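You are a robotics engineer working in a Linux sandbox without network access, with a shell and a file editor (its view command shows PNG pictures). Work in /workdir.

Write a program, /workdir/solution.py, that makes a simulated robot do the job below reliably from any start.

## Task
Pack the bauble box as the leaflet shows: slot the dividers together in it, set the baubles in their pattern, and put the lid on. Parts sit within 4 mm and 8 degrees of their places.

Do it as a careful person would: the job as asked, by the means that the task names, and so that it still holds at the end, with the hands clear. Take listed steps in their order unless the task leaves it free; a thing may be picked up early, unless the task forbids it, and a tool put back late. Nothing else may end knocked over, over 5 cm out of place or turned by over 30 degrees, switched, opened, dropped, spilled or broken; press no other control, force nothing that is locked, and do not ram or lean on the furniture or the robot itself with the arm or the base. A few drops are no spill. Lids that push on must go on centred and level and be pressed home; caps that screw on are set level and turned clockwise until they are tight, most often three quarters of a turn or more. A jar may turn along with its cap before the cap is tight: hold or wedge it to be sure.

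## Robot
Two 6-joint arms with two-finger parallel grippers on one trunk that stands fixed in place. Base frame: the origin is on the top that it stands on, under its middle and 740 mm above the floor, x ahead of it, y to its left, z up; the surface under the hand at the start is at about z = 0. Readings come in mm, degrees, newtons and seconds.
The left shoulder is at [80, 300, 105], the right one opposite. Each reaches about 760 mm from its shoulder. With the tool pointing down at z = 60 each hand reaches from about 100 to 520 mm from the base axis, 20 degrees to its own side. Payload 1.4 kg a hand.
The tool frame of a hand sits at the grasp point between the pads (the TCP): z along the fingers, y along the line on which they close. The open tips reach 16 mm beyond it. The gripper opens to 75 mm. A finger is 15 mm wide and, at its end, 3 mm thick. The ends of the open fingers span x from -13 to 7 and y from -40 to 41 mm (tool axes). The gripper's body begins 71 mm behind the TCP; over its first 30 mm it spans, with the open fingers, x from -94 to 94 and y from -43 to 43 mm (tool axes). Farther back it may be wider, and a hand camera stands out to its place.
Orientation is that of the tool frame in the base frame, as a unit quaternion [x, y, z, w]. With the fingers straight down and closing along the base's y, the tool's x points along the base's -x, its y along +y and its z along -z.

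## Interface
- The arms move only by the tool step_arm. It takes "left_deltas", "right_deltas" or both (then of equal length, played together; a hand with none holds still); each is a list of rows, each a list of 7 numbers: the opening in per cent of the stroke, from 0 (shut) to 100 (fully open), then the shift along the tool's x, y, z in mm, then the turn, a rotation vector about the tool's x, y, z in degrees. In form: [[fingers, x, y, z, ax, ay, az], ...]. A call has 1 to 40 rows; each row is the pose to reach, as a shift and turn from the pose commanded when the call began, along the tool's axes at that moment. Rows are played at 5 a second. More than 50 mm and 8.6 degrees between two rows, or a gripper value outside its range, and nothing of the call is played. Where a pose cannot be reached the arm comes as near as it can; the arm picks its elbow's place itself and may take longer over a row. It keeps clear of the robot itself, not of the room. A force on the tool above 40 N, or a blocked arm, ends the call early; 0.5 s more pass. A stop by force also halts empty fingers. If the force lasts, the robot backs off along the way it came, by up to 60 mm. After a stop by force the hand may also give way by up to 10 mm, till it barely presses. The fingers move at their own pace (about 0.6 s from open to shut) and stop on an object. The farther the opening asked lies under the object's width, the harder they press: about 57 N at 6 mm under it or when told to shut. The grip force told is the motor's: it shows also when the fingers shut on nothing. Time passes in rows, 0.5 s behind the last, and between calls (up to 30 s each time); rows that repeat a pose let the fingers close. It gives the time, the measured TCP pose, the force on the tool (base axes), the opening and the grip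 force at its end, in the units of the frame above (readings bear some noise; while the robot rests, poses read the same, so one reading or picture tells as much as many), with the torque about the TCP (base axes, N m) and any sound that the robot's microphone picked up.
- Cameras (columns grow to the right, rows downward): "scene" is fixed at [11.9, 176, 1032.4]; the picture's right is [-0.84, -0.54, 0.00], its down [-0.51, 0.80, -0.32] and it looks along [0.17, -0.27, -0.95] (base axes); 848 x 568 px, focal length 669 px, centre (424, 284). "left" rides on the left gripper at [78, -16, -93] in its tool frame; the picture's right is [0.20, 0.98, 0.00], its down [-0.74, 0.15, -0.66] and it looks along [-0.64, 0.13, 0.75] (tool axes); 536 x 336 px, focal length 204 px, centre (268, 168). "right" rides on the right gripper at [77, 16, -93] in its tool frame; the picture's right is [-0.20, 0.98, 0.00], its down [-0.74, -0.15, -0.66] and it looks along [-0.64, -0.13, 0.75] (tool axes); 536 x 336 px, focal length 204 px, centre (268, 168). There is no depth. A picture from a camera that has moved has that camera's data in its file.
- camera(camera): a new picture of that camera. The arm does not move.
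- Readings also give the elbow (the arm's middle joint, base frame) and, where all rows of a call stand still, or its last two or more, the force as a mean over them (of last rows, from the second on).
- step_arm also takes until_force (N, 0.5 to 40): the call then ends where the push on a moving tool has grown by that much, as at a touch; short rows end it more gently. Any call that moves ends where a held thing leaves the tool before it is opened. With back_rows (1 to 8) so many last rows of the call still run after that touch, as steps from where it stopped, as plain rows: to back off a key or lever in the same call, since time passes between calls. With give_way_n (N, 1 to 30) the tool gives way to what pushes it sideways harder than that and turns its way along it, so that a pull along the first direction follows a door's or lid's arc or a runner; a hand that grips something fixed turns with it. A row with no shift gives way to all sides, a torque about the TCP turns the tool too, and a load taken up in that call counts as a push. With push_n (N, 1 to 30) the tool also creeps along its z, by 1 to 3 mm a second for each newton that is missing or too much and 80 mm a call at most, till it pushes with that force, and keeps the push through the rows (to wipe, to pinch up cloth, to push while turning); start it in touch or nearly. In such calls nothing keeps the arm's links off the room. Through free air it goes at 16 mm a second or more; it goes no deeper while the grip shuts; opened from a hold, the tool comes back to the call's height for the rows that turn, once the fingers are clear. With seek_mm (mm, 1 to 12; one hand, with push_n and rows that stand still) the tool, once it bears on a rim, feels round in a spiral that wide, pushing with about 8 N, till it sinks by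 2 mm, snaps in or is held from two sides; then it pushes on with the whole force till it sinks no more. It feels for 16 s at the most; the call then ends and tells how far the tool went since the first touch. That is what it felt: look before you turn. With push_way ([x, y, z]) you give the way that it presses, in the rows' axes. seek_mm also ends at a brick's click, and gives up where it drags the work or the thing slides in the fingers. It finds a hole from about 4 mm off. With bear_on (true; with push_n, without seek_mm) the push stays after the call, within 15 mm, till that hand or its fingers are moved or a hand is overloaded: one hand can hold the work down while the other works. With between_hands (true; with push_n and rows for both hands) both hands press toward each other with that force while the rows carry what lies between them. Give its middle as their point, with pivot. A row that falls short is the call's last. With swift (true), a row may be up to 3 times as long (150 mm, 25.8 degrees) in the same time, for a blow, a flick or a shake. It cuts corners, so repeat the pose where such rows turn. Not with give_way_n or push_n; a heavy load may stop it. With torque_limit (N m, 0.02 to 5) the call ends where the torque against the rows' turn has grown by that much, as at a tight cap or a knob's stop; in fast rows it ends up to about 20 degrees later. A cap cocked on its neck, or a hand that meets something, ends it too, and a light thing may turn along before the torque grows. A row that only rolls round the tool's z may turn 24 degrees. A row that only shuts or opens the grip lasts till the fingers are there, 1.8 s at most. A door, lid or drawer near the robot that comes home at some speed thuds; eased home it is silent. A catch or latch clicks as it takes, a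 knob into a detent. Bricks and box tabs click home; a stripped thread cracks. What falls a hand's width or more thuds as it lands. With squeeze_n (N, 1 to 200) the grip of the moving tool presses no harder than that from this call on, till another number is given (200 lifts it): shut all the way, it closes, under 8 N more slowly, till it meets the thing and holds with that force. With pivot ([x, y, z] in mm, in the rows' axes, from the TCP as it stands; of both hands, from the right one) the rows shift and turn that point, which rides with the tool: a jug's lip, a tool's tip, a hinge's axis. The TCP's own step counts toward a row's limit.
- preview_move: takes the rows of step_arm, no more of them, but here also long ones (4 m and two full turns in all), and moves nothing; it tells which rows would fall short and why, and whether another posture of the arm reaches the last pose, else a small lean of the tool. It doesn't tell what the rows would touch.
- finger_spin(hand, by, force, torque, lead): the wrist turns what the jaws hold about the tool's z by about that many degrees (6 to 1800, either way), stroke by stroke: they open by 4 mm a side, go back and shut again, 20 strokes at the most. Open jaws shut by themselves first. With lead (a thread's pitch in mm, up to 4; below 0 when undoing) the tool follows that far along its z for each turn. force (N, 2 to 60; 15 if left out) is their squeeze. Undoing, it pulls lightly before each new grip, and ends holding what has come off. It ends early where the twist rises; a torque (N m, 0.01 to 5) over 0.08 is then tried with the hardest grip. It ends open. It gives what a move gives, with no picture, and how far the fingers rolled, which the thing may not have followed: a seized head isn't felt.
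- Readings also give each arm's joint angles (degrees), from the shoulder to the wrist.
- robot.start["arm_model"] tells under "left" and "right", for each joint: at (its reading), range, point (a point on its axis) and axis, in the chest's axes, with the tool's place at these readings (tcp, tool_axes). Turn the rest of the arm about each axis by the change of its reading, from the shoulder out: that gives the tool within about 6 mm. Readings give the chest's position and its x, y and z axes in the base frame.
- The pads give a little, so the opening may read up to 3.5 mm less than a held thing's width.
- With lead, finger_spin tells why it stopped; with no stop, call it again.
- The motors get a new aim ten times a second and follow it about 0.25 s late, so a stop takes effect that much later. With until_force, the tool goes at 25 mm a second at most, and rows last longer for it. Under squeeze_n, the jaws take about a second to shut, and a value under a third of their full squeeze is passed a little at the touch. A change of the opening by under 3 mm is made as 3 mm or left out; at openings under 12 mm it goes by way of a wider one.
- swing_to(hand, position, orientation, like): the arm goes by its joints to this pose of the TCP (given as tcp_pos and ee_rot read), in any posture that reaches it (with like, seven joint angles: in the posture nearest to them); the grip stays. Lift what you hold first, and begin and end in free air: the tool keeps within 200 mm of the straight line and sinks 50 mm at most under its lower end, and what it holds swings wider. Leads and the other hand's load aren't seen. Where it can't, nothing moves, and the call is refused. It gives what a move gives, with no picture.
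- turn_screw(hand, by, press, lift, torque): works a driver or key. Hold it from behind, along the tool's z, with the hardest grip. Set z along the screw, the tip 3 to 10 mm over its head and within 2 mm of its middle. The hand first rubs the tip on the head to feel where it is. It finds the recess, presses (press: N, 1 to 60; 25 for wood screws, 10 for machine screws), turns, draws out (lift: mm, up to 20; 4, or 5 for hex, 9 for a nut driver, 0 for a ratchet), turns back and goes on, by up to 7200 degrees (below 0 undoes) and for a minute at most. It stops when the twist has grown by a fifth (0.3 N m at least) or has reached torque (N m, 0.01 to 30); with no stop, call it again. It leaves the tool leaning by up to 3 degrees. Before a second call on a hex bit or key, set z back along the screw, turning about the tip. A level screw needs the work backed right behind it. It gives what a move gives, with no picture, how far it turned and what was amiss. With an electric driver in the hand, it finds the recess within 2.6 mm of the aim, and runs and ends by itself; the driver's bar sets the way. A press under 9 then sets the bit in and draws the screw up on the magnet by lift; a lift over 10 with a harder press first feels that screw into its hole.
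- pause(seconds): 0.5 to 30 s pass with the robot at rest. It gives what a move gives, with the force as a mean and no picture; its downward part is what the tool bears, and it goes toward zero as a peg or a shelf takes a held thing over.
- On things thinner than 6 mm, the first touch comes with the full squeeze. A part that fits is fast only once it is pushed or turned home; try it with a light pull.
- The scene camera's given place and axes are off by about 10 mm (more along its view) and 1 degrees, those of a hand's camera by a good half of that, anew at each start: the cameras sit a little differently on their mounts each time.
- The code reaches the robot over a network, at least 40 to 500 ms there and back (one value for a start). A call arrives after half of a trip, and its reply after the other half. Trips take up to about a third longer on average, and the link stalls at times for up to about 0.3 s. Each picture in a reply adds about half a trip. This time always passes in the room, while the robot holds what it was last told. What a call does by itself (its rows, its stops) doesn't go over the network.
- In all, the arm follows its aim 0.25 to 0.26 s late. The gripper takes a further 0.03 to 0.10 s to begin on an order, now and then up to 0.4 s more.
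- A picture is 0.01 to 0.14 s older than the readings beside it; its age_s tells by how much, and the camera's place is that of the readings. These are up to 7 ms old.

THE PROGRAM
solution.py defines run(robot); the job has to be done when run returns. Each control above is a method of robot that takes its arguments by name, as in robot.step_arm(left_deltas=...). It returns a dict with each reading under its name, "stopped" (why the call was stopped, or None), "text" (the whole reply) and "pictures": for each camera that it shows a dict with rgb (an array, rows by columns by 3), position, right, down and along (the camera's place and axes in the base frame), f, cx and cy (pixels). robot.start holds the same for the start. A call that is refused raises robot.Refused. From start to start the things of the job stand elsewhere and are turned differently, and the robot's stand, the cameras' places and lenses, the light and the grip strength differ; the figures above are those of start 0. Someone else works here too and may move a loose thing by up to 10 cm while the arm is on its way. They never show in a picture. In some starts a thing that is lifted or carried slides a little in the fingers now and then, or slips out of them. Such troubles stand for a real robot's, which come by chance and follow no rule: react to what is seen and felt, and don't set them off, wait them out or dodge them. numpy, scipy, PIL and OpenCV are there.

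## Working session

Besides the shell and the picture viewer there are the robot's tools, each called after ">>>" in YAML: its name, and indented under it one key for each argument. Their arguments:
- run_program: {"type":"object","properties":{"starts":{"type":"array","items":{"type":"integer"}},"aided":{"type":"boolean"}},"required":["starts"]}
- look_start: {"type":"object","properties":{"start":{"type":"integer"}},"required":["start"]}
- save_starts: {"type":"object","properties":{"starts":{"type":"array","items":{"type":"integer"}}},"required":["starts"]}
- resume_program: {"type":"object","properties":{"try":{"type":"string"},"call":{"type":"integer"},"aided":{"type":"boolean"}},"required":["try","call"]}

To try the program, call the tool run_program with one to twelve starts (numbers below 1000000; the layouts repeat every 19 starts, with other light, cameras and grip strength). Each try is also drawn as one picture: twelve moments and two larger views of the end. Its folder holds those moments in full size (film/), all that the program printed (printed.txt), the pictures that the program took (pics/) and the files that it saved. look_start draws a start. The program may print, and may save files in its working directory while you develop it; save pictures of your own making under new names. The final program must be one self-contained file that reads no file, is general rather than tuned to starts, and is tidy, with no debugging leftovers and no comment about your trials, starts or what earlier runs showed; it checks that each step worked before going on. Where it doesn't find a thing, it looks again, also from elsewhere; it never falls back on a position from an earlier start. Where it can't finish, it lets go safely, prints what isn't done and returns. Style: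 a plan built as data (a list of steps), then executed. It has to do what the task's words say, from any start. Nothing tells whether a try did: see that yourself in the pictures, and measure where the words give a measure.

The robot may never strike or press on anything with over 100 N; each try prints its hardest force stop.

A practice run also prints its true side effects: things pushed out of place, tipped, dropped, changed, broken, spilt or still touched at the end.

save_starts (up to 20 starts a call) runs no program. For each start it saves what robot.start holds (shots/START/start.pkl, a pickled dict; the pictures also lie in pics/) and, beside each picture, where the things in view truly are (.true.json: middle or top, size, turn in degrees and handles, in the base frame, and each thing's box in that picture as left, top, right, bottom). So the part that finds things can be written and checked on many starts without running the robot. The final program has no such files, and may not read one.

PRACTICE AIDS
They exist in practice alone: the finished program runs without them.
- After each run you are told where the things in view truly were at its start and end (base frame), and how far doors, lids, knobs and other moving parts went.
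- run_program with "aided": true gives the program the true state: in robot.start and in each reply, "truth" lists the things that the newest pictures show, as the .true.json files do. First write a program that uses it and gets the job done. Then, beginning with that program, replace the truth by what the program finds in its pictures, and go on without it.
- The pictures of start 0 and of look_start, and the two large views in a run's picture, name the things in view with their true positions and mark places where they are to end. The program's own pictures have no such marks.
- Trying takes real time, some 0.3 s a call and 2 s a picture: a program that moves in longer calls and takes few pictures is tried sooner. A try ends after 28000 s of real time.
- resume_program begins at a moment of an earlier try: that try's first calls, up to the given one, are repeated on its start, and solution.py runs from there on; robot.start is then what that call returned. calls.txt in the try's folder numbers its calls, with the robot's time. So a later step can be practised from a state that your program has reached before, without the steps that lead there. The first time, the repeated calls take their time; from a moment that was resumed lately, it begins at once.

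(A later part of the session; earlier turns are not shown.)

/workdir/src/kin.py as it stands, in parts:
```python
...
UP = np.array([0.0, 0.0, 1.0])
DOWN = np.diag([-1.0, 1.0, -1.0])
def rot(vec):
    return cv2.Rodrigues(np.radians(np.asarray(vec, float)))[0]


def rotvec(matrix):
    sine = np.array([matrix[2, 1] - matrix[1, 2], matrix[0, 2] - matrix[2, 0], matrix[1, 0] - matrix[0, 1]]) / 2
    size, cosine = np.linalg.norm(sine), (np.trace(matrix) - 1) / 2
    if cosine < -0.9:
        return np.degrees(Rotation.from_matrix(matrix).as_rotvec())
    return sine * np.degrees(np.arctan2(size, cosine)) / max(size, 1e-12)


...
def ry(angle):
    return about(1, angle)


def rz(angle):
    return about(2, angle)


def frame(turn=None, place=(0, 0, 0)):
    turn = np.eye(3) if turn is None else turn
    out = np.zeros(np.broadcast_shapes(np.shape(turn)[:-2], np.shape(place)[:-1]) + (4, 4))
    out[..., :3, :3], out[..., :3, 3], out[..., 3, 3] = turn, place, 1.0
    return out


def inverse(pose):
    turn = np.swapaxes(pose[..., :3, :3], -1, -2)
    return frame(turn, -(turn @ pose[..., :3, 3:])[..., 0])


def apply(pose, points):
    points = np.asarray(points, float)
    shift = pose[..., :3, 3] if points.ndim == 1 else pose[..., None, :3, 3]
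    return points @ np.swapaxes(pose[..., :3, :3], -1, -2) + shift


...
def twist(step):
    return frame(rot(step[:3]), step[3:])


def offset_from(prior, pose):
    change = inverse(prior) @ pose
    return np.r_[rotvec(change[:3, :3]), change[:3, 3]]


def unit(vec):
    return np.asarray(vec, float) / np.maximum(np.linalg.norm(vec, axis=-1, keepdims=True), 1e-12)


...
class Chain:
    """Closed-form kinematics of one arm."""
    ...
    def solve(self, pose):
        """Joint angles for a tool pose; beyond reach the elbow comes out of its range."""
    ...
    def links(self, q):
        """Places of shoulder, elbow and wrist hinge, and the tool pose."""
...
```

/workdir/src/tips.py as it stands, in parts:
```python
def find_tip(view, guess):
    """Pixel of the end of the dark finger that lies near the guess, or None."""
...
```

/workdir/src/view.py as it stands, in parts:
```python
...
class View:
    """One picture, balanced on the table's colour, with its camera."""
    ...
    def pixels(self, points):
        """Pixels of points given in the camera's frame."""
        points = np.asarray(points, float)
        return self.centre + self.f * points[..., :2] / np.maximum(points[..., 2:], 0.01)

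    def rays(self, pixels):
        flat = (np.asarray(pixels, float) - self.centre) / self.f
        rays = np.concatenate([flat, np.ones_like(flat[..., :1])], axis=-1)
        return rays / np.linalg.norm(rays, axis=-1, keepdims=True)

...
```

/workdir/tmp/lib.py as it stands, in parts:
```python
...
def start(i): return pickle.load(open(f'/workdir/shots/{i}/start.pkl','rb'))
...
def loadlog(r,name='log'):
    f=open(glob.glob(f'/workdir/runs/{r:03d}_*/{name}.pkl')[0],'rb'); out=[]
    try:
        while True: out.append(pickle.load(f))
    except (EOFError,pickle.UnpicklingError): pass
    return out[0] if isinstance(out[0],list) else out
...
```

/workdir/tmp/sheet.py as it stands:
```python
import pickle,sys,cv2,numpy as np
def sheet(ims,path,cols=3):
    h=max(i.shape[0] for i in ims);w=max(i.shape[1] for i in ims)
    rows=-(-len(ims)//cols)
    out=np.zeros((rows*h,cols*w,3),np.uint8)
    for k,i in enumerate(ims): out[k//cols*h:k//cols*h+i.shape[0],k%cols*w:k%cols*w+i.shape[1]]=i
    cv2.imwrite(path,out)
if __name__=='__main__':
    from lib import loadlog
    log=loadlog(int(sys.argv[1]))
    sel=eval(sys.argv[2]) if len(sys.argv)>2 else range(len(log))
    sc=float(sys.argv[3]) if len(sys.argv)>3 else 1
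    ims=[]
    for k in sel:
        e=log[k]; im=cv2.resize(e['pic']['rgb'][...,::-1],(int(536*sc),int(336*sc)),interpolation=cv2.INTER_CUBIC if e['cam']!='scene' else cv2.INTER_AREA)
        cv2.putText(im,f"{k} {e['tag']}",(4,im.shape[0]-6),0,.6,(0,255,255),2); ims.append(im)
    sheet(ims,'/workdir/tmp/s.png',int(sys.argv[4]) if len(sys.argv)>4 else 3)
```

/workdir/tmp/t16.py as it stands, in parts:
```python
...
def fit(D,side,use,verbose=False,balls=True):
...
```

```bash
cd /workdir; cat > tmp/t17.py <<'EOF'
from t16 import *
for run in (9,909):
    D=pickle.load(open(f'tmp/cal{run}.pkl','rb'))
    for side in ('left','right'):
        for use in (('base',),('base','gain'),('base','flex'),('gain','flex','base')):
            p=fit(D,side,use); print('    ',{k:v.round(2).tolist() for k,v in p.items()})
EOF
python3 tmp/t17.py; python3 - <<'EOF'
import pickle
for i in (5,12,0,3):
    s=pickle.load(open(f'/workdir/shots/{i}/start.pkl','rb'))
    print(i,{k:v for k,v in s.items() if 'chest' in k})
    print(s['arm_model']['left'] if i==5 else '')
EOF
```

```text
left ('base',) cost 19 box 10 [0.89 0.2  0.21 0.47 2.61 2.49] balls 30 [ 0.16  0.8  -1.23]
     {'off': [0.04, 0.27, -0.43, -0.59, 1.65, 0.34], 'mrot': [-0.14, 0.21, 0.25], 'mshift': [10.67, -3.49, -8.89], 'base': [0.21, -0.49, -0.02, -5.62, -2.26, -3.43]}
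left ('base', 'gain') cost 16 box 10 [0.85 0.21 0.2  0.44 2.53 2.43] balls 30 [ 0.14  0.69 -0.84]
     {'off': [-0.05, 0.46, -0.92, 0.18, 1.66, 0.35], 'mrot': [-0.19, 0.22, 0.25], 'mshift': [10.76, -3.43, -7.04], 'base': [-0.02, -0.76, 0.02, -5.13, -2.9, -5.0], 'gain': [0.16, 0.21, -0.09, -0.8, -0.46, -0.03]}
left ('base', 'flex') cost 17 box 10 [0.84 0.19 0.2  0.46 2.56 2.3 ] balls 30 [ 0.14  0.73 -0.73]
     {'off': [0.06, 0.28, -0.89, -0.89, 1.66, 0.38], 'mrot': [-0.11, 0.23, 0.26], 'mshift': [10.94, -3.46, -7.06], 'base': [-0.01, -0.75, -0.03, -5.58, -2.28, -0.68], 'flex': [-0.0, 0.16, 0.45, 0.28, 0.48, 0.0]}
left ('gain', 'flex', 'base') cost 14 box 10 [0.8  0.21 0.21 0.37 2.43 2.38] balls 30 [ 0.14  0.7  -0.62]
     {'off': [-0.03, 0.25, -0.58, -0.94, 1.67, 0.38], 'mrot': [-0.28, 0.22, 0.24], 'mshift': [10.78, -3.45, -5.96], 'gain': [0.16, 0.08, -0.04, 0.01, -1.02, -0.02], 'flex': [0.0, 0.18, 0.39, 0.42, -0.38, 0.0], 'base': [-0.1, -0.86, 0.01, -5.32, -2.69, 0.06]}
right ('base',) cost 22 box 8 [0.07 0.13 0.16 0.18 0.37 0.54] balls 40 [ 0.23  0.99 -2.25]
     {'off': [0.25, 0.7, 0.27, 1.28, 0.22, -1.28], 'mrot': [0.16, 0.04, -0.05], 'mshift': [-5.64, -2.88, -0.65], 'base': [-0.37, -1.16, 0.11, 7.13, 0.3, -3.56]}
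right ('base', 'gain') cost 15 box 8 [0.08 0.18 0.17 0.28 0.31 0.34] balls 40 [ 0.16  0.75 -1.99]
     {'off': [0.1, 0.53, 0.05, 1.86, 0.31, -1.3], 'mrot': [0.2, 0.04, -0.05], 'mshift': [-5.95, -2.94, 0.77], 'base': [-0.12, -1.19, 0.04, 7.58, 1.48, -5.48], 'gain': [0.23, 0.42, -0.11, -0.57, -0.26, 0.03]}
right ('base', 'flex') cost 16 box 8 [0.05 0.13 0.17 0.29 0.35 0.33] balls 40 [ 0.18  0.8  -2.2 ]
     {'off': [0.27, 0.45, -0.1, 1.2, 0.31, -1.28], 'mrot': [0.23, 0.03, -0.06], 'mshift': [-5.78, -2.9, 1.1], 'base': [0.02, -1.27, 0.12, 6.99, 0.47, -2.53], 'flex': [-0.0, 0.26, 0.27, 0.27, -0.37, 0.0]}
right ('gain', 'flex', 'base') cost 13 box 8 [0.07 0.13 0.17 0.24 0.31 0.32] balls 40 [ 0.14  0.66 -2.03]
     {'off': [0.05, 0.09, 0.22, 0.97, 0.31, -1.32], 'mrot': [0.12, 0.03, -0.06], 'mshift': [-5.77, -2.86, 2.6], 'gain': [0.29, -0.27, -0.01, 0.22, -0.73, 0.02], 'flex': [0.0, 0.44, 0.29, 0.45, 0.23, 0.0], 'base': [0.18, -1.34, 0.02, 7.05, 0.91, -1.11]}
left ('base',) cost 29 box 11 [0.52 0.53 0.29 1.38 1.58 1.33] balls 26 [0.14 1.04 2.38]
     {'off': [0.06, 1.1, -0.07, 0.09, 0.54, -0.64], 'mrot': [-0.46, 0.27, 0.6], 'mshift': [3.73, -5.83, -3.64], 'base': [0.15, -1.15, -0.03, -0.86, -1.17, -2.99]}
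left ('base', 'gain') cost 15 box 11 [0.42 0.42 0.28 1.12 1.17 1.12] balls 26 [0.13 0.63 2.52]
     {'off': [-0.01, 0.71, 0.1, 0.59, 0.57, -0.76], 'mrot': [-0.29, 0.17, 0.46], 'mshift': [2.89, -4.77, -1.87], 'base': [-0.12, -1.17, 0.01, 0.74, -2.86, -3.81], 'gain': [0.12, 0.52, -0.16, -0.54, -0.52, 0.02]}
left ('base', 'flex') cost 14 box 11 [0.42 0.42 0.28 1.17 1.31 1.14] balls 26 [0.13 0.65 2.83]
     {'off': [0.05, 0.41, -1.61, 0.5, 0.55, -0.76], 'mrot': [-0.19, 0.18, 0.48], 'mshift': [2.95, -4.99, -2.53], 'base': [0.03, -1.01, -0.02, -0.16, -1.9, -3.79], 'flex': [0.0, 0.22, 0.79, 0.06, 0.32, 0.0]}
left ('gain', 'flex', 'base') cost 12 box 11 [0.42 0.43 0.27 1.12 1.18 1.08] balls 26 [0.1  0.63 2.7 ]
     {'off': [-0.01, 0.19, -0.62, 0.24, 0.53, -0.77], 'mrot': [-0.31, 0.16, 0.45], 'mshift': [2.73, -4.77, -2.03], 'gain': [0.09, -0.13, -0.11, -0.02, -0.81, 0.04], 'flex': [-0.0, 0.29, 0.5, 0.09, -0.39, 0.0], 'base': [-0.04, -1.07, 0.01, 0.23, -2.45, -2.6]}
right ('base',) cost 32 box 13 [0.66 0.45 0.47 1.49 4.19 2.5 ] balls 33 [ 0.15  0.64 -2.88]
     {'off': [0.38, 0.58, 0.56, -4.85, 0.71, 1.56], 'mrot': [0.4, -0.03, 0.33], 'mshift': [-2.65, -3.6, 0.57], 'base': [0.02, -0.61, 0.17, -16.93, -3.97, 2.27]}
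right ('base', 'gain') cost 17 box 13 [0.61 0.38 0.42 1.43 4.06 2.56] balls 33 [ 0.11  0.46 -2.41]
     {'off': [0.43, 0.86, 0.17, -4.1, 0.68, 1.42], 'mrot': [0.42, 0.06, 0.42], 'mshift': [-2.93, -4.01, 3.65], 'base': [0.49, -1.12, 0.19, -16.43, -3.77, 0.93], 'gain': [-0.07, 0.13, -0.2, -0.56, -0.83, -0.09]}
right ('base', 'flex') cost 20 box 13 [0.61 0.38 0.42 1.47 4.12 2.6 ] balls 33 [ 0.12  0.48 -2.62]
     {'off': [0.39, 0.37, 0.66, -4.78, 0.68, 1.49], 'mrot': [0.6, 0.06, 0.44], 'mshift': [-2.81, -4.34, 3.66], 'base': [0.41, -1.11, 0.17, -16.33, -3.68, 3.94], 'flex': [-0.0, 0.23, 0.09, 0.25, -0.81, 0.0]}
right ('gain', 'flex', 'base') cost 17 box 13 [0.61 0.38 0.42 1.41 4.07 2.57] balls 33 [ 0.11  0.44 -2.42]
     {'off': [0.43, 0.74, 0.18, -4.46, 0.68, 1.42], 'mrot': [0.5, 0.06, 0.42], 'mshift': [-2.87, -4.07, 3.45], 'gain': [-0.07, 0.09, -0.2, -0.27, -0.41, -0.08], 'flex': [-0.0, 0.03, 0.2, 0.07, -0.39, -0.0], 'base': [0.45, -1.11, 0.19, -16.36, -3.79, 2.25]}
5 {'chest position': [0.0, 0.1, 104.9], 'chest axes': [[1.0, 0.0, 0.0], [0.0, 1.0, 0.0], [0.0, 0.0, 1.0]]}
{'at': [0.45, 25.52, 0.0, 73.27, 82.11, 89.46, 0.67], 'range': [[-148.0, 173.0], [-88.0, 118.0], [0.0, 0.0], [2.0, 175.0], [-88.0, 88.0], [2.0, 178.0], [-118.0, 118.0]], 'point': [[60.0, 300.0, -40.9], [80.0, 299.8, 0.0], [80.0, 299.8, 0.0], [193.7, 298.9, 238.3], [445.0, 296.9, 260.2], [483.3, 296.7, 185.6], [443.3, 296.6, 150.9]], 'axis': [[0.0, 0.0, -1.0], [0.0079, 1.0, 0.0], [0.0, 0.0, 0.0], [0.0079, 1.0, 0.0], [0.0079, 1.0, 0.0], [0.9998, -0.0079, -0.0156], [0.0157, 0.0094, 0.9998]], 'slides': [False, False, False, False, False, False, False], 'tcp': [397.2, 295.2, 20.6], 'tool_axes': [[-0.9999, -0.0038, 0.0157], [-0.0039, 1.0, -0.0093], [-0.0157, -0.0094, -0.9998]]}
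12 {'chest position': [-0.1, -0.0, 104.9], 'chest axes': [[1.0, 0.0, 0.0], [0.0, 1.0, 0.0], [0.0, 0.0, 1.0]]}

0 {'chest position': [0.0, 0.2, 104.9], 'chest axes': [[1.0, 0.0, 0.0], [0.0, 1.0, 0.0], [0.0, 0.0, 1.0]]}

3 {'chest position': [-0.2, -0.0, 104.9], 'chest axes': [[1.0, 0.0, 0.0], [0.0, 1.0, 0.0], [0.0, 0.0, 1.0]]}
```

```bash
cd /workdir
cat > tmp/t18.py <<'EOF'
from lib import *
from scipy.optimize import least_squares
def arms_(chain,q):
    sh,el,hi,tool=chain.links(q); rad=rz(chain.sign*q[0])[:,0]
    hand=apply(tool,[-25,0,-100]); wr=apply(tool,Chain.WRIST_IN_TOOL)
    ax5=(rz(chain.sign*q[0])@ry(q[1]+q[2]+q[3]-180))[:,0]*-chain.sign
    ax6=tool[:3,2]*chain.sign
    return dict(u=(el-sh)@rad/264,f=(hi-el)@rad/250,w=(wr-hi)@rad/74,h=(hand-wr)@rad/70,t5=np.cross(hand-wr,-UP)@ax5/70,t6=np.cross(hand-wr,-UP)@ax6/20)
SETS=[]
for run in (9,909):
    D=pickle.load(open(f'tmp/cal{run}.pkl','rb'))
    for side in ('left','right'):
        R=[r for r in D if r['side']==side]; ch=Chain(side)
        for r in R: r['a']=arms_(ch,r['read']); r['W']=r['box'] and np.linalg.inv(np.linalg.cholesky(r['box'][1]+np.diag([.1]*3+[.35]*3)**2))
        SETS.append((ch,R))
TERMS={'2u':(1,lambda a:a['u']),'2f':(1,lambda a:a['f']),'2h':(1,lambda a:(a['w']+a['h'])/2),'3f':(2,lambda a:a['f']),'3h':(2,lambda a:(a['w']+a['h'])/2),'4h':(3,lambda a:(a['w']+a['h'])/2),'5':(4,lambda a:a['t5']),'6':(5,lambda a:a['t6']),
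 '4p':(3,lambda a:np.tanh((a['w']+a['h'])/.2)),'5p':(4,lambda a:np.tanh(a['t5']/.15)),'2p':(1,lambda a:np.tanh((a['u']*1.5+a['f'])/.2))}
sp=np.r_[[3]*6,[.7]*3,[8]*3,2,2,.01,15,15,15]
def cam(ch,r,x,c,names):
    q=r['read']+x[:6]+np.eye(6)[0]*.17*r['slack']
    for n,v in zip(names,c): q[TERMS[n][0]]+=v*TERMS[n][1](r['a'])
    g=r['given']
    return frame(None,ch.base)@twist(x[12:18])@frame(None,-ch.base)@ch.tool(q)@frame(g[:3,:3]@rot(x[6:9]),g[:3,3]+x[9:12])
def resid(ch,R,x,c,names):
    out=[x/sp]
    for r in R:
        C=inverse(cam(ch,r,x,c,names))
        if r['box']: out.append(r['W']@offset_from(r['box'][0],C@r['box'][2]))
        for seen,true,col,doubt in r['balls']: out.append(np.degrees(np.cross(unit(seen),unit(apply(C,true))))/.2)
    return np.concatenate(out)
def pooled(names,x0=None):
    n=len(names); X=np.zeros((4,18)) if x0 is None else x0.copy(); c=np.zeros(n)
    for it in range(5):
        H=np.zeros((72+n,72+n)); g=np.zeros(72+n); cost=0
        for k,(ch,R) in enumerate(SETS):
            r0=resid(ch,R,X[k],c,names); w=1/(1+(r0/3)**2); J=[]
            for i in range(18+n):
                d=np.zeros(18+n); d[i]=.01; J.append((resid(ch,R,X[k]+d[:18],c+d[18:],names)-r0)/.01)
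            J=np.array(J); idx=np.r_[18*k:18*k+18,72:72+n]; H[np.ix_(idx,idx)]+=(J*w)@J.T; g[idx]+=(J*w)@r0; cost+=(9*np.log1p((r0/3)**2)).sum()
        H[72:,72:]+=np.eye(n); g[72:]+=c
        s=np.linalg.solve(H,g); X-=s[:72].reshape(4,18); c-=s[72:]
    print('cost %.0f'%cost,dict(zip(names,zip(c.round(2).tolist(),np.sqrt(np.diag(np.linalg.inv(H)))[72:].round(2).tolist()))))
    return X,c
if __name__=='__main__':
    X,_=pooled([])
    for names in (['2u','2f','3f','4h','5'],['2u','2f','3f','4h','5','6','2h','3h'],['2u','2f','3f','4h','5','4p','5p','2p'],['2u','4h','5'],['2u','3f','4p','5p']):
        Y,c=pooled(names,X); print(Y)
EOF
python3 tmp/t18.py
```

```text
cost 395 {}
cost 285 {'2u': (0.4, 0.05), '2f': (-0.47, 0.54), '3f': (1.4, 0.41), '4h': (0.68, 0.09), '5': (0.49, 0.09)}
[[  0.13   0.82  -1.42  -0.84   1.69   0.37  -0.08   0.26   0.26  10.82  -3.58  -8.09  -0.    -0.71  -0.    -4.91  -2.73  -1.54]
 [  0.4    1.31  -1.12   1.29   0.28  -1.28   0.25  -0.    -0.05  -5.67  -2.88   1.17   0.08  -1.34   0.     7.19   0.36  -2.9 ]
 [  0.08   1.3   -1.3    0.13   0.58  -0.87  -0.19   0.27   0.41   3.13  -5.3   -1.95  -0.06  -1.17  -0.    -0.27  -1.91  -1.86]
 [  0.49   0.79  -0.83  -4.67   0.65   1.57   0.64   0.13   0.31  -2.99  -4.45   2.7    0.14  -0.82   0.   -16.87  -3.52   2.65]]
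cost 276 {'2u': (0.44, 0.05), '2f': (-0.24, 0.54), '3f': (1.27, 0.41), '4h': (0.35, 0.21), '5': (0.46, 0.1), '6': (-0.12, 0.09), '2h': (0.06, 0.19), '3h': (0.24, 0.26)}
[[  0.1    0.65  -1.46  -0.71   1.7    0.34  -0.08   0.26   0.25  10.81  -3.58  -8.16  -0.02  -0.68  -0.    -5.13  -2.73  -2.  ]
 [  0.41   1.01  -1.     1.33   0.29  -1.28   0.25   0.    -0.05  -5.71  -2.86   1.08   0.06  -1.3    0.     7.23   0.36  -2.97]
 [  0.08   1.03  -1.24   0.21   0.57  -0.89  -0.17   0.25   0.39   3.02  -5.14  -2.    -0.06  -1.12  -0.    -0.33  -1.84  -2.03]
 [  0.48   0.49  -0.75  -4.59   0.65   1.55   0.65   0.16   0.34  -3.11  -4.61   2.6    0.14  -0.79   0.   -16.85  -3.5    2.12]]
cost 248 {'2u': (0.3, 0.05), '2f': (-0.12, 0.54), '3f': (0.11, 0.48), '4h': (0.33, 0.12), '5': (0.66, 0.15), '4p': (0.15, 0.03), '5p': (0.01, 0.06), '2p': (0.36, 0.09)}
[[  0.16   0.29  -0.05  -0.99   1.68   0.41  -0.05   0.28   0.26  11.04  -3.47  -7.    -0.08  -0.85  -0.    -5.21  -2.35  -0.07]
 [  0.38   0.83   0.56   0.84   0.25  -1.3    0.29   0.01  -0.04  -5.58  -2.88   1.79   0.26  -1.47   0.     6.92   0.2   -0.79]
 [  0.09   0.83   0.06   0.02   0.52  -0.85  -0.07   0.3    0.44   2.9   -5.33  -1.45  -0.15  -1.35  -0.    -0.32  -1.55  -0.74]
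 [  0.48   0.43   0.76  -5.02   0.65   1.57   0.63   0.14   0.32  -2.71  -4.41   3.37   0.34  -1.03   0.   -17.09  -3.63   4.53]]
cost 302 {'2u': (0.41, 0.04), '4h': (0.62, 0.09), '5': (0.49, 0.09)}
[[  0.13   0.34   0.2   -1.03   1.69   0.37  -0.09   0.27   0.26  10.82  -3.6   -8.08  -0.01  -0.71  -0.    -4.93  -2.75  -0.69]
 [  0.38   0.84   0.44   1.13   0.27  -1.3    0.25   0.02  -0.03  -5.69  -2.9    1.12   0.08  -1.34   0.     7.08   0.43  -2.26]
 [  0.09   0.87   0.47  -0.23   0.58  -0.87  -0.21   0.28   0.41   3.14  -5.28  -1.9   -0.09  -1.21  -0.    -0.35  -1.87  -0.25]
 [  0.5    0.43   0.93  -5.03   0.66   1.58   0.62   0.14   0.32  -2.96  -4.51   2.7    0.22  -0.86   0.   -16.83  -3.57   4.24]]
cost 279 {'2u': (0.29, 0.04), '3f': (0.84, 0.21), '4p': (0.16, 0.02), '5p': (0.16, 0.03)}
[[  0.19   0.35  -1.04  -0.73   1.69   0.43  -0.08   0.27   0.26  10.83  -3.46  -8.54   0.08  -0.65  -0.    -4.85  -2.42  -2.4 ]
 [  0.38   0.6   -0.26   1.07   0.29  -1.29   0.24   0.01  -0.04  -5.81  -2.93   0.21  -0.13  -1.24   0.     7.37   0.81  -2.87]
 [  0.06   0.88  -0.82   0.18   0.54  -0.87  -0.24   0.28   0.42   3.14  -5.5   -2.76   0.01  -1.15  -0.    -0.22  -1.78  -2.66]
 [  0.46   0.31  -0.11  -4.81   0.67   1.56   0.55   0.12   0.3   -2.86  -4.19   1.74   0.12  -0.76   0.   -16.78  -3.1    2.28]]
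```

```bash
cd /workdir; cat > tmp/t19.py <<'EOF'
from t18 import *
names=['2u','3f','4h','5','4p','2p']
X,c=pooled(names); print(X)
pickle.dump((X,c),open('tmp/pooled.pkl','wb'))
def tool(ch,q,x,slack=0):
    r=dict(read=q,slack=slack,a=arms_(ch,q),given=np.eye(4)); y=x.copy(); y[6:12]=0
    return cam(ch,r,y,c,names)
for (ch,R),x in zip(SETS,X):
    print(ch.sign)
    for p in ([396,295,120],[300,300,50],[450,300,50],[200,300,50],[350,100,50],[350,0,50],[350,450,50],[350,200,150]):
        p=np.array(p)*[1,-ch.sign,1]; q=ch.solve(frame(DOWN,p)); T=tool(ch,q,x); print('  ',p,T[:3,3]-p,rotvec(T[:3,:3]@DOWN.T))
# finger tips
k=0
for run in (9,909):
    L=loadlog(run)
    for side in ('left','right'):
        x=X[k]; k+=1
        for e in L:
            if e['cam']==side and e['tag'][0]=='o':
                v=View(e['pic']); g=e['given']; M=frame(g[:3,:3]@rot(x[6:9]),g[:3,3]+x[9:12]); out=[]
                for s in (-1,1):
                    end=np.array([5,s*(1.5+e['opening']/2),16]); px=find_tip(v,v.pixels(apply(inverse(M),end)))
                    if px is None: out.append(None); continue
                    ray=M[:3,:3]@v.rays(px); out.append((M[:3,3]+ray*(16-M[2,3])/ray[2]).round(2))
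                print(run,side,e['opening'],out)
EOF
python3 tmp/t19.py
```

```text
cost 248 {'2u': (0.29, 0.05), '3f': (0.03, 0.33), '4h': (0.32, 0.12), '5': (0.69, 0.1), '4p': (0.15, 0.03), '2p': (0.36, 0.09)}
[[  0.16   0.17   0.03  -0.99   1.68   0.41  -0.05   0.28   0.26  11.04  -3.47  -6.97  -0.08  -0.85  -0.    -5.23  -2.34  -0.03]
 [  0.37   0.72   0.65   0.84   0.25  -1.3    0.29   0.01  -0.04  -5.58  -2.87   1.79   0.27  -1.47   0.     6.91   0.21  -0.74]
 [  0.09   0.71   0.15   0.01   0.52  -0.85  -0.07   0.3    0.44   2.9   -5.32  -1.43  -0.15  -1.35  -0.    -0.32  -1.53  -0.67]
 [  0.48   0.31   0.85  -5.03   0.65   1.57   0.63   0.14   0.32  -2.7   -4.4    3.37   0.34  -1.03   0.   -17.09  -3.65   4.58]]
-1.0
   [396. 295. 120.] [-0.55  1.23  0.32] [ 1.6  -1.33  0.27]
   [300. 300.  50.] [-0.36  1.47  0.39] [ 1.6  -1.41  0.27]
   [450. 300.  50.] [-0.46  1.04  0.12] [ 1.6  -1.25  0.27]
   [200. 300.  50.] [-0.23  1.75  0.15] [ 1.6  -1.52  0.27]
   [350. 100.  50.] [ 1.05 -1.11 -0.88] [ 1.22 -2.13  0.26]
   [350.   0.  50.] [ 1.14 -2.18 -2.05] [ 1.03 -2.32  0.26]
   [350. 450.  50.] [-2.29  2.3   0.18] [ 1.58 -0.61  0.27]
   [350. 200. 150.] [ 0.23 -0.07 -0.03] [ 1.44 -1.82  0.27]
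1.0
   [ 396. -295.  120.] [ 1.37  0.52 -0.63] [-0.02  1.06  1.68]
   [ 300. -300.   50.] [ 0.73  0.27 -0.61] [0.01 0.97 1.68]
   [ 450. -300.   50.] [ 1.23  1.26 -0.76] [0.01 1.13 1.68]
   [ 200. -300.   50.] [ 0.98 -0.39 -1.05] [0.01 0.85 1.68]
   [ 350. -100.   50.] [ 1.22 -3.4  -1.51] [-1.35  0.56  1.66]
   [350.  -0.  50.] [ 1.91 -4.3  -3.04] [-1.79  0.26  1.66]
   [ 350. -450.   50.] [ 2.27  3.99 -2.18] [1.14 0.91 1.69]
   [ 350. -200.  150.] [ 1.23 -1.23 -0.67] [-0.75  0.85  1.67]
-1.0
   [396. 295. 120.] [-0.39  0.12 -0.08] [ 0.39 -0.15 -0.94]
   [300. 300.  50.] [-0.4   0.09  0.04] [ 0.37 -0.24 -0.94]
   [450. 300.  50.] [-0.38 -0.16 -0.33] [ 0.37 -0.08 -0.95]
   [200. 300.  50.] [-0.25  0.25 -0.17] [ 0.37 -0.35 -0.94]
   [350. 100.  50.] [ 0.35  0.82 -1.25] [ 1.02 -0.6  -0.94]
   [350.   0.  50.] [ 0.72  0.93 -2.85] [ 1.21 -0.8  -0.94]
   [350. 450.  50.] [-0.59 -0.96 -1.16] [-0.24 -0.07 -0.95]
   [350. 200. 150.] [-0.18  0.11 -0.24] [ 0.74 -0.38 -0.94]
1.0
   [ 396. -295.  120.] [ 1.29 -1.15 -0.1 ] [-0.19 -4.58 -1.12]
   [ 300. -300.   50.] [ 0.3  -1.8   0.04] [-0.23 -4.67 -1.13]
   [ 450. -300.   50.] [ 0.97 -0.53 -0.3 ] [-0.23 -4.51 -1.12]
   [ 200. -300.   50.] [ 0.6  -2.64 -0.32] [-0.23 -4.79 -1.13]
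   [ 350. -100.   50.] [-2.42  7.12  0.23] [ 1.58 -4.4  -1.11]
   [350.  -0.  50.] [-4.43 10.14 -0.33] [ 2.13 -4.07 -1.11]
   [ 350. -450.   50.] [-0.36 -7.74 -1.17] [-1.57 -4.05 -1.13]
   [ 350. -200.  150.] [0.33 3.47 0.27] [ 0.77 -4.64 -1.12]
9 left 0.0 [None, None]
9 left 15.0 [array([ 5.56, -9.68, 16.  ]), array([ 5.56, -9.68, 16.  ])]
9 left 30.0 [array([  5.54, -17.32,  16.  ]), None]
9 left 50.0 [array([  5.42, -27.43,  16.  ]), array([14.39, 23.38, 16.  ])]
9 left 75.0 [None, array([ 5.97, 38.64, 16.  ])]
9 right 0.0 [None, None]
9 right 15.0 [None, None]
9 right 30.0 [None, None]
9 right 50.0 [array([  5.94, -26.66,  16.  ]), array([ 5.82, 26.94, 16.  ])]
9 right 75.0 [None, None]
909 left 0.0 [None, None]
909 left 15.0 [None, None]
909 left 30.0 [array([  5.23, -16.77,  16.  ]), None]
909 left 50.1 [None, array([ 5.23, 26.31, 16.  ])]
909 left 75.0 [None, None]
909 right 0.0 [array([ 6.69,  0.29, 16.  ]), array([ 6.69,  0.29, 16.  ])]
909 right 15.0 [array([ 6.6 ,  9.38, 16.  ]), array([ 6.6 ,  9.38, 16.  ])]
909 right 30.0 [array([  6.45, -16.41,  16.  ]), array([ 6.65, 16.82, 16.  ])]
909 right 50.1 [array([  6.62, -26.39,  16.  ]), array([ 6.63, 26.95, 16.  ])]
909 right 75.0 [array([  6.48, -38.86,  16.  ]), None]
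```

```bash
cd /workdir; cat > tmp/t20.py <<'EOF'
import t18
from t18 import *
sn=lambda a:np.sin(np.radians(a)); cs=lambda a:np.cos(np.radians(a))
for ch,R in SETS:
    for r in R: r['a']['q']=r['read']
TERMS.update({'u':(1,lambda a:sn(a['q'][1])),'p':(3,lambda a:sn(a['q'][1:4].sum())),'pp':(3,lambda a:np.tanh(sn(a['q'][1:4].sum())/.1)),'pr':(3,lambda a:np.tanh((sn(a['q'][1:4].sum())-.13*cs(a['q'][5]))/.1)),
 'l':(4,lambda a:cs(a['q'][4])),'lr':(4,lambda a:sn(a['q'][5])),'rr':(3,lambda a:cs(a['q'][5])),'f':(2,lambda a:sn(a['q'][1]+a['q'][2]-14)),'u2':(1,lambda a:cs(a['q'][1]))})
X,_=pickle.load(open('tmp/pooled.pkl','rb'))
for names in (['u','p','l'],['u','p','pp','l'],['u','p','pr','l'],['u','p','pr','l','lr','rr'],['u','p','pr','l','lr','f','u2'],['u','p','pr','l','lr','2p']):
    Y,c=pooled(names,X)
print(Y)
EOF
python3 tmp/t20.py
```

```text
cost 285 {'u': (0.4, 0.04), 'p': (0.72, 0.09), 'l': (0.7, 0.1)}
cost 260 {'u': (0.31, 0.05), 'p': (0.3, 0.11), 'pp': (0.16, 0.03), 'l': (0.66, 0.1)}
cost 267 {'u': (0.34, 0.05), 'p': (0.41, 0.11), 'pr': (0.11, 0.02), 'l': (0.67, 0.1)}
cost 267 {'u': (0.34, 0.05), 'p': (0.4, 0.14), 'pr': (0.11, 0.03), 'l': (0.67, 0.1), 'lr': (-0.03, 0.14), 'rr': (0.03, 0.13)}
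cost 249 {'u': (0.32, 0.05), 'p': (0.51, 0.14), 'pr': (0.11, 0.03), 'l': (0.74, 0.1), 'lr': (0.01, 0.05), 'f': (0.96, 0.24), 'u2': (0.1, 0.18)}
cost 240 {'u': (0.3, 0.05), 'p': (0.45, 0.13), 'pr': (0.12, 0.03), 'l': (0.75, 0.1), 'lr': (0.07, 0.05), '2p': (0.35, 0.06)}
[[  0.16   0.22   0.03  -0.97   1.68   0.41  -0.15   0.26   0.24  10.95  -3.45  -6.39  -0.11  -0.88  -0.    -5.31  -2.28   0.14]
 [  0.37   0.81   0.6    0.88   0.25  -1.3    0.22   0.02  -0.03  -5.73  -2.92   2.34   0.33  -1.51   0.     6.83   0.04  -0.66]
 [  0.09   0.77   0.21  -0.03   0.52  -0.87  -0.15   0.28   0.42   2.72  -5.24  -0.81  -0.2   -1.4   -0.    -0.45  -1.52  -0.18]
 [  0.47   0.42   0.87  -5.01   0.65   1.56   0.53   0.16   0.35  -2.82  -4.47   3.88   0.42  -1.1    0.   -17.18  -3.67   4.75]]
```

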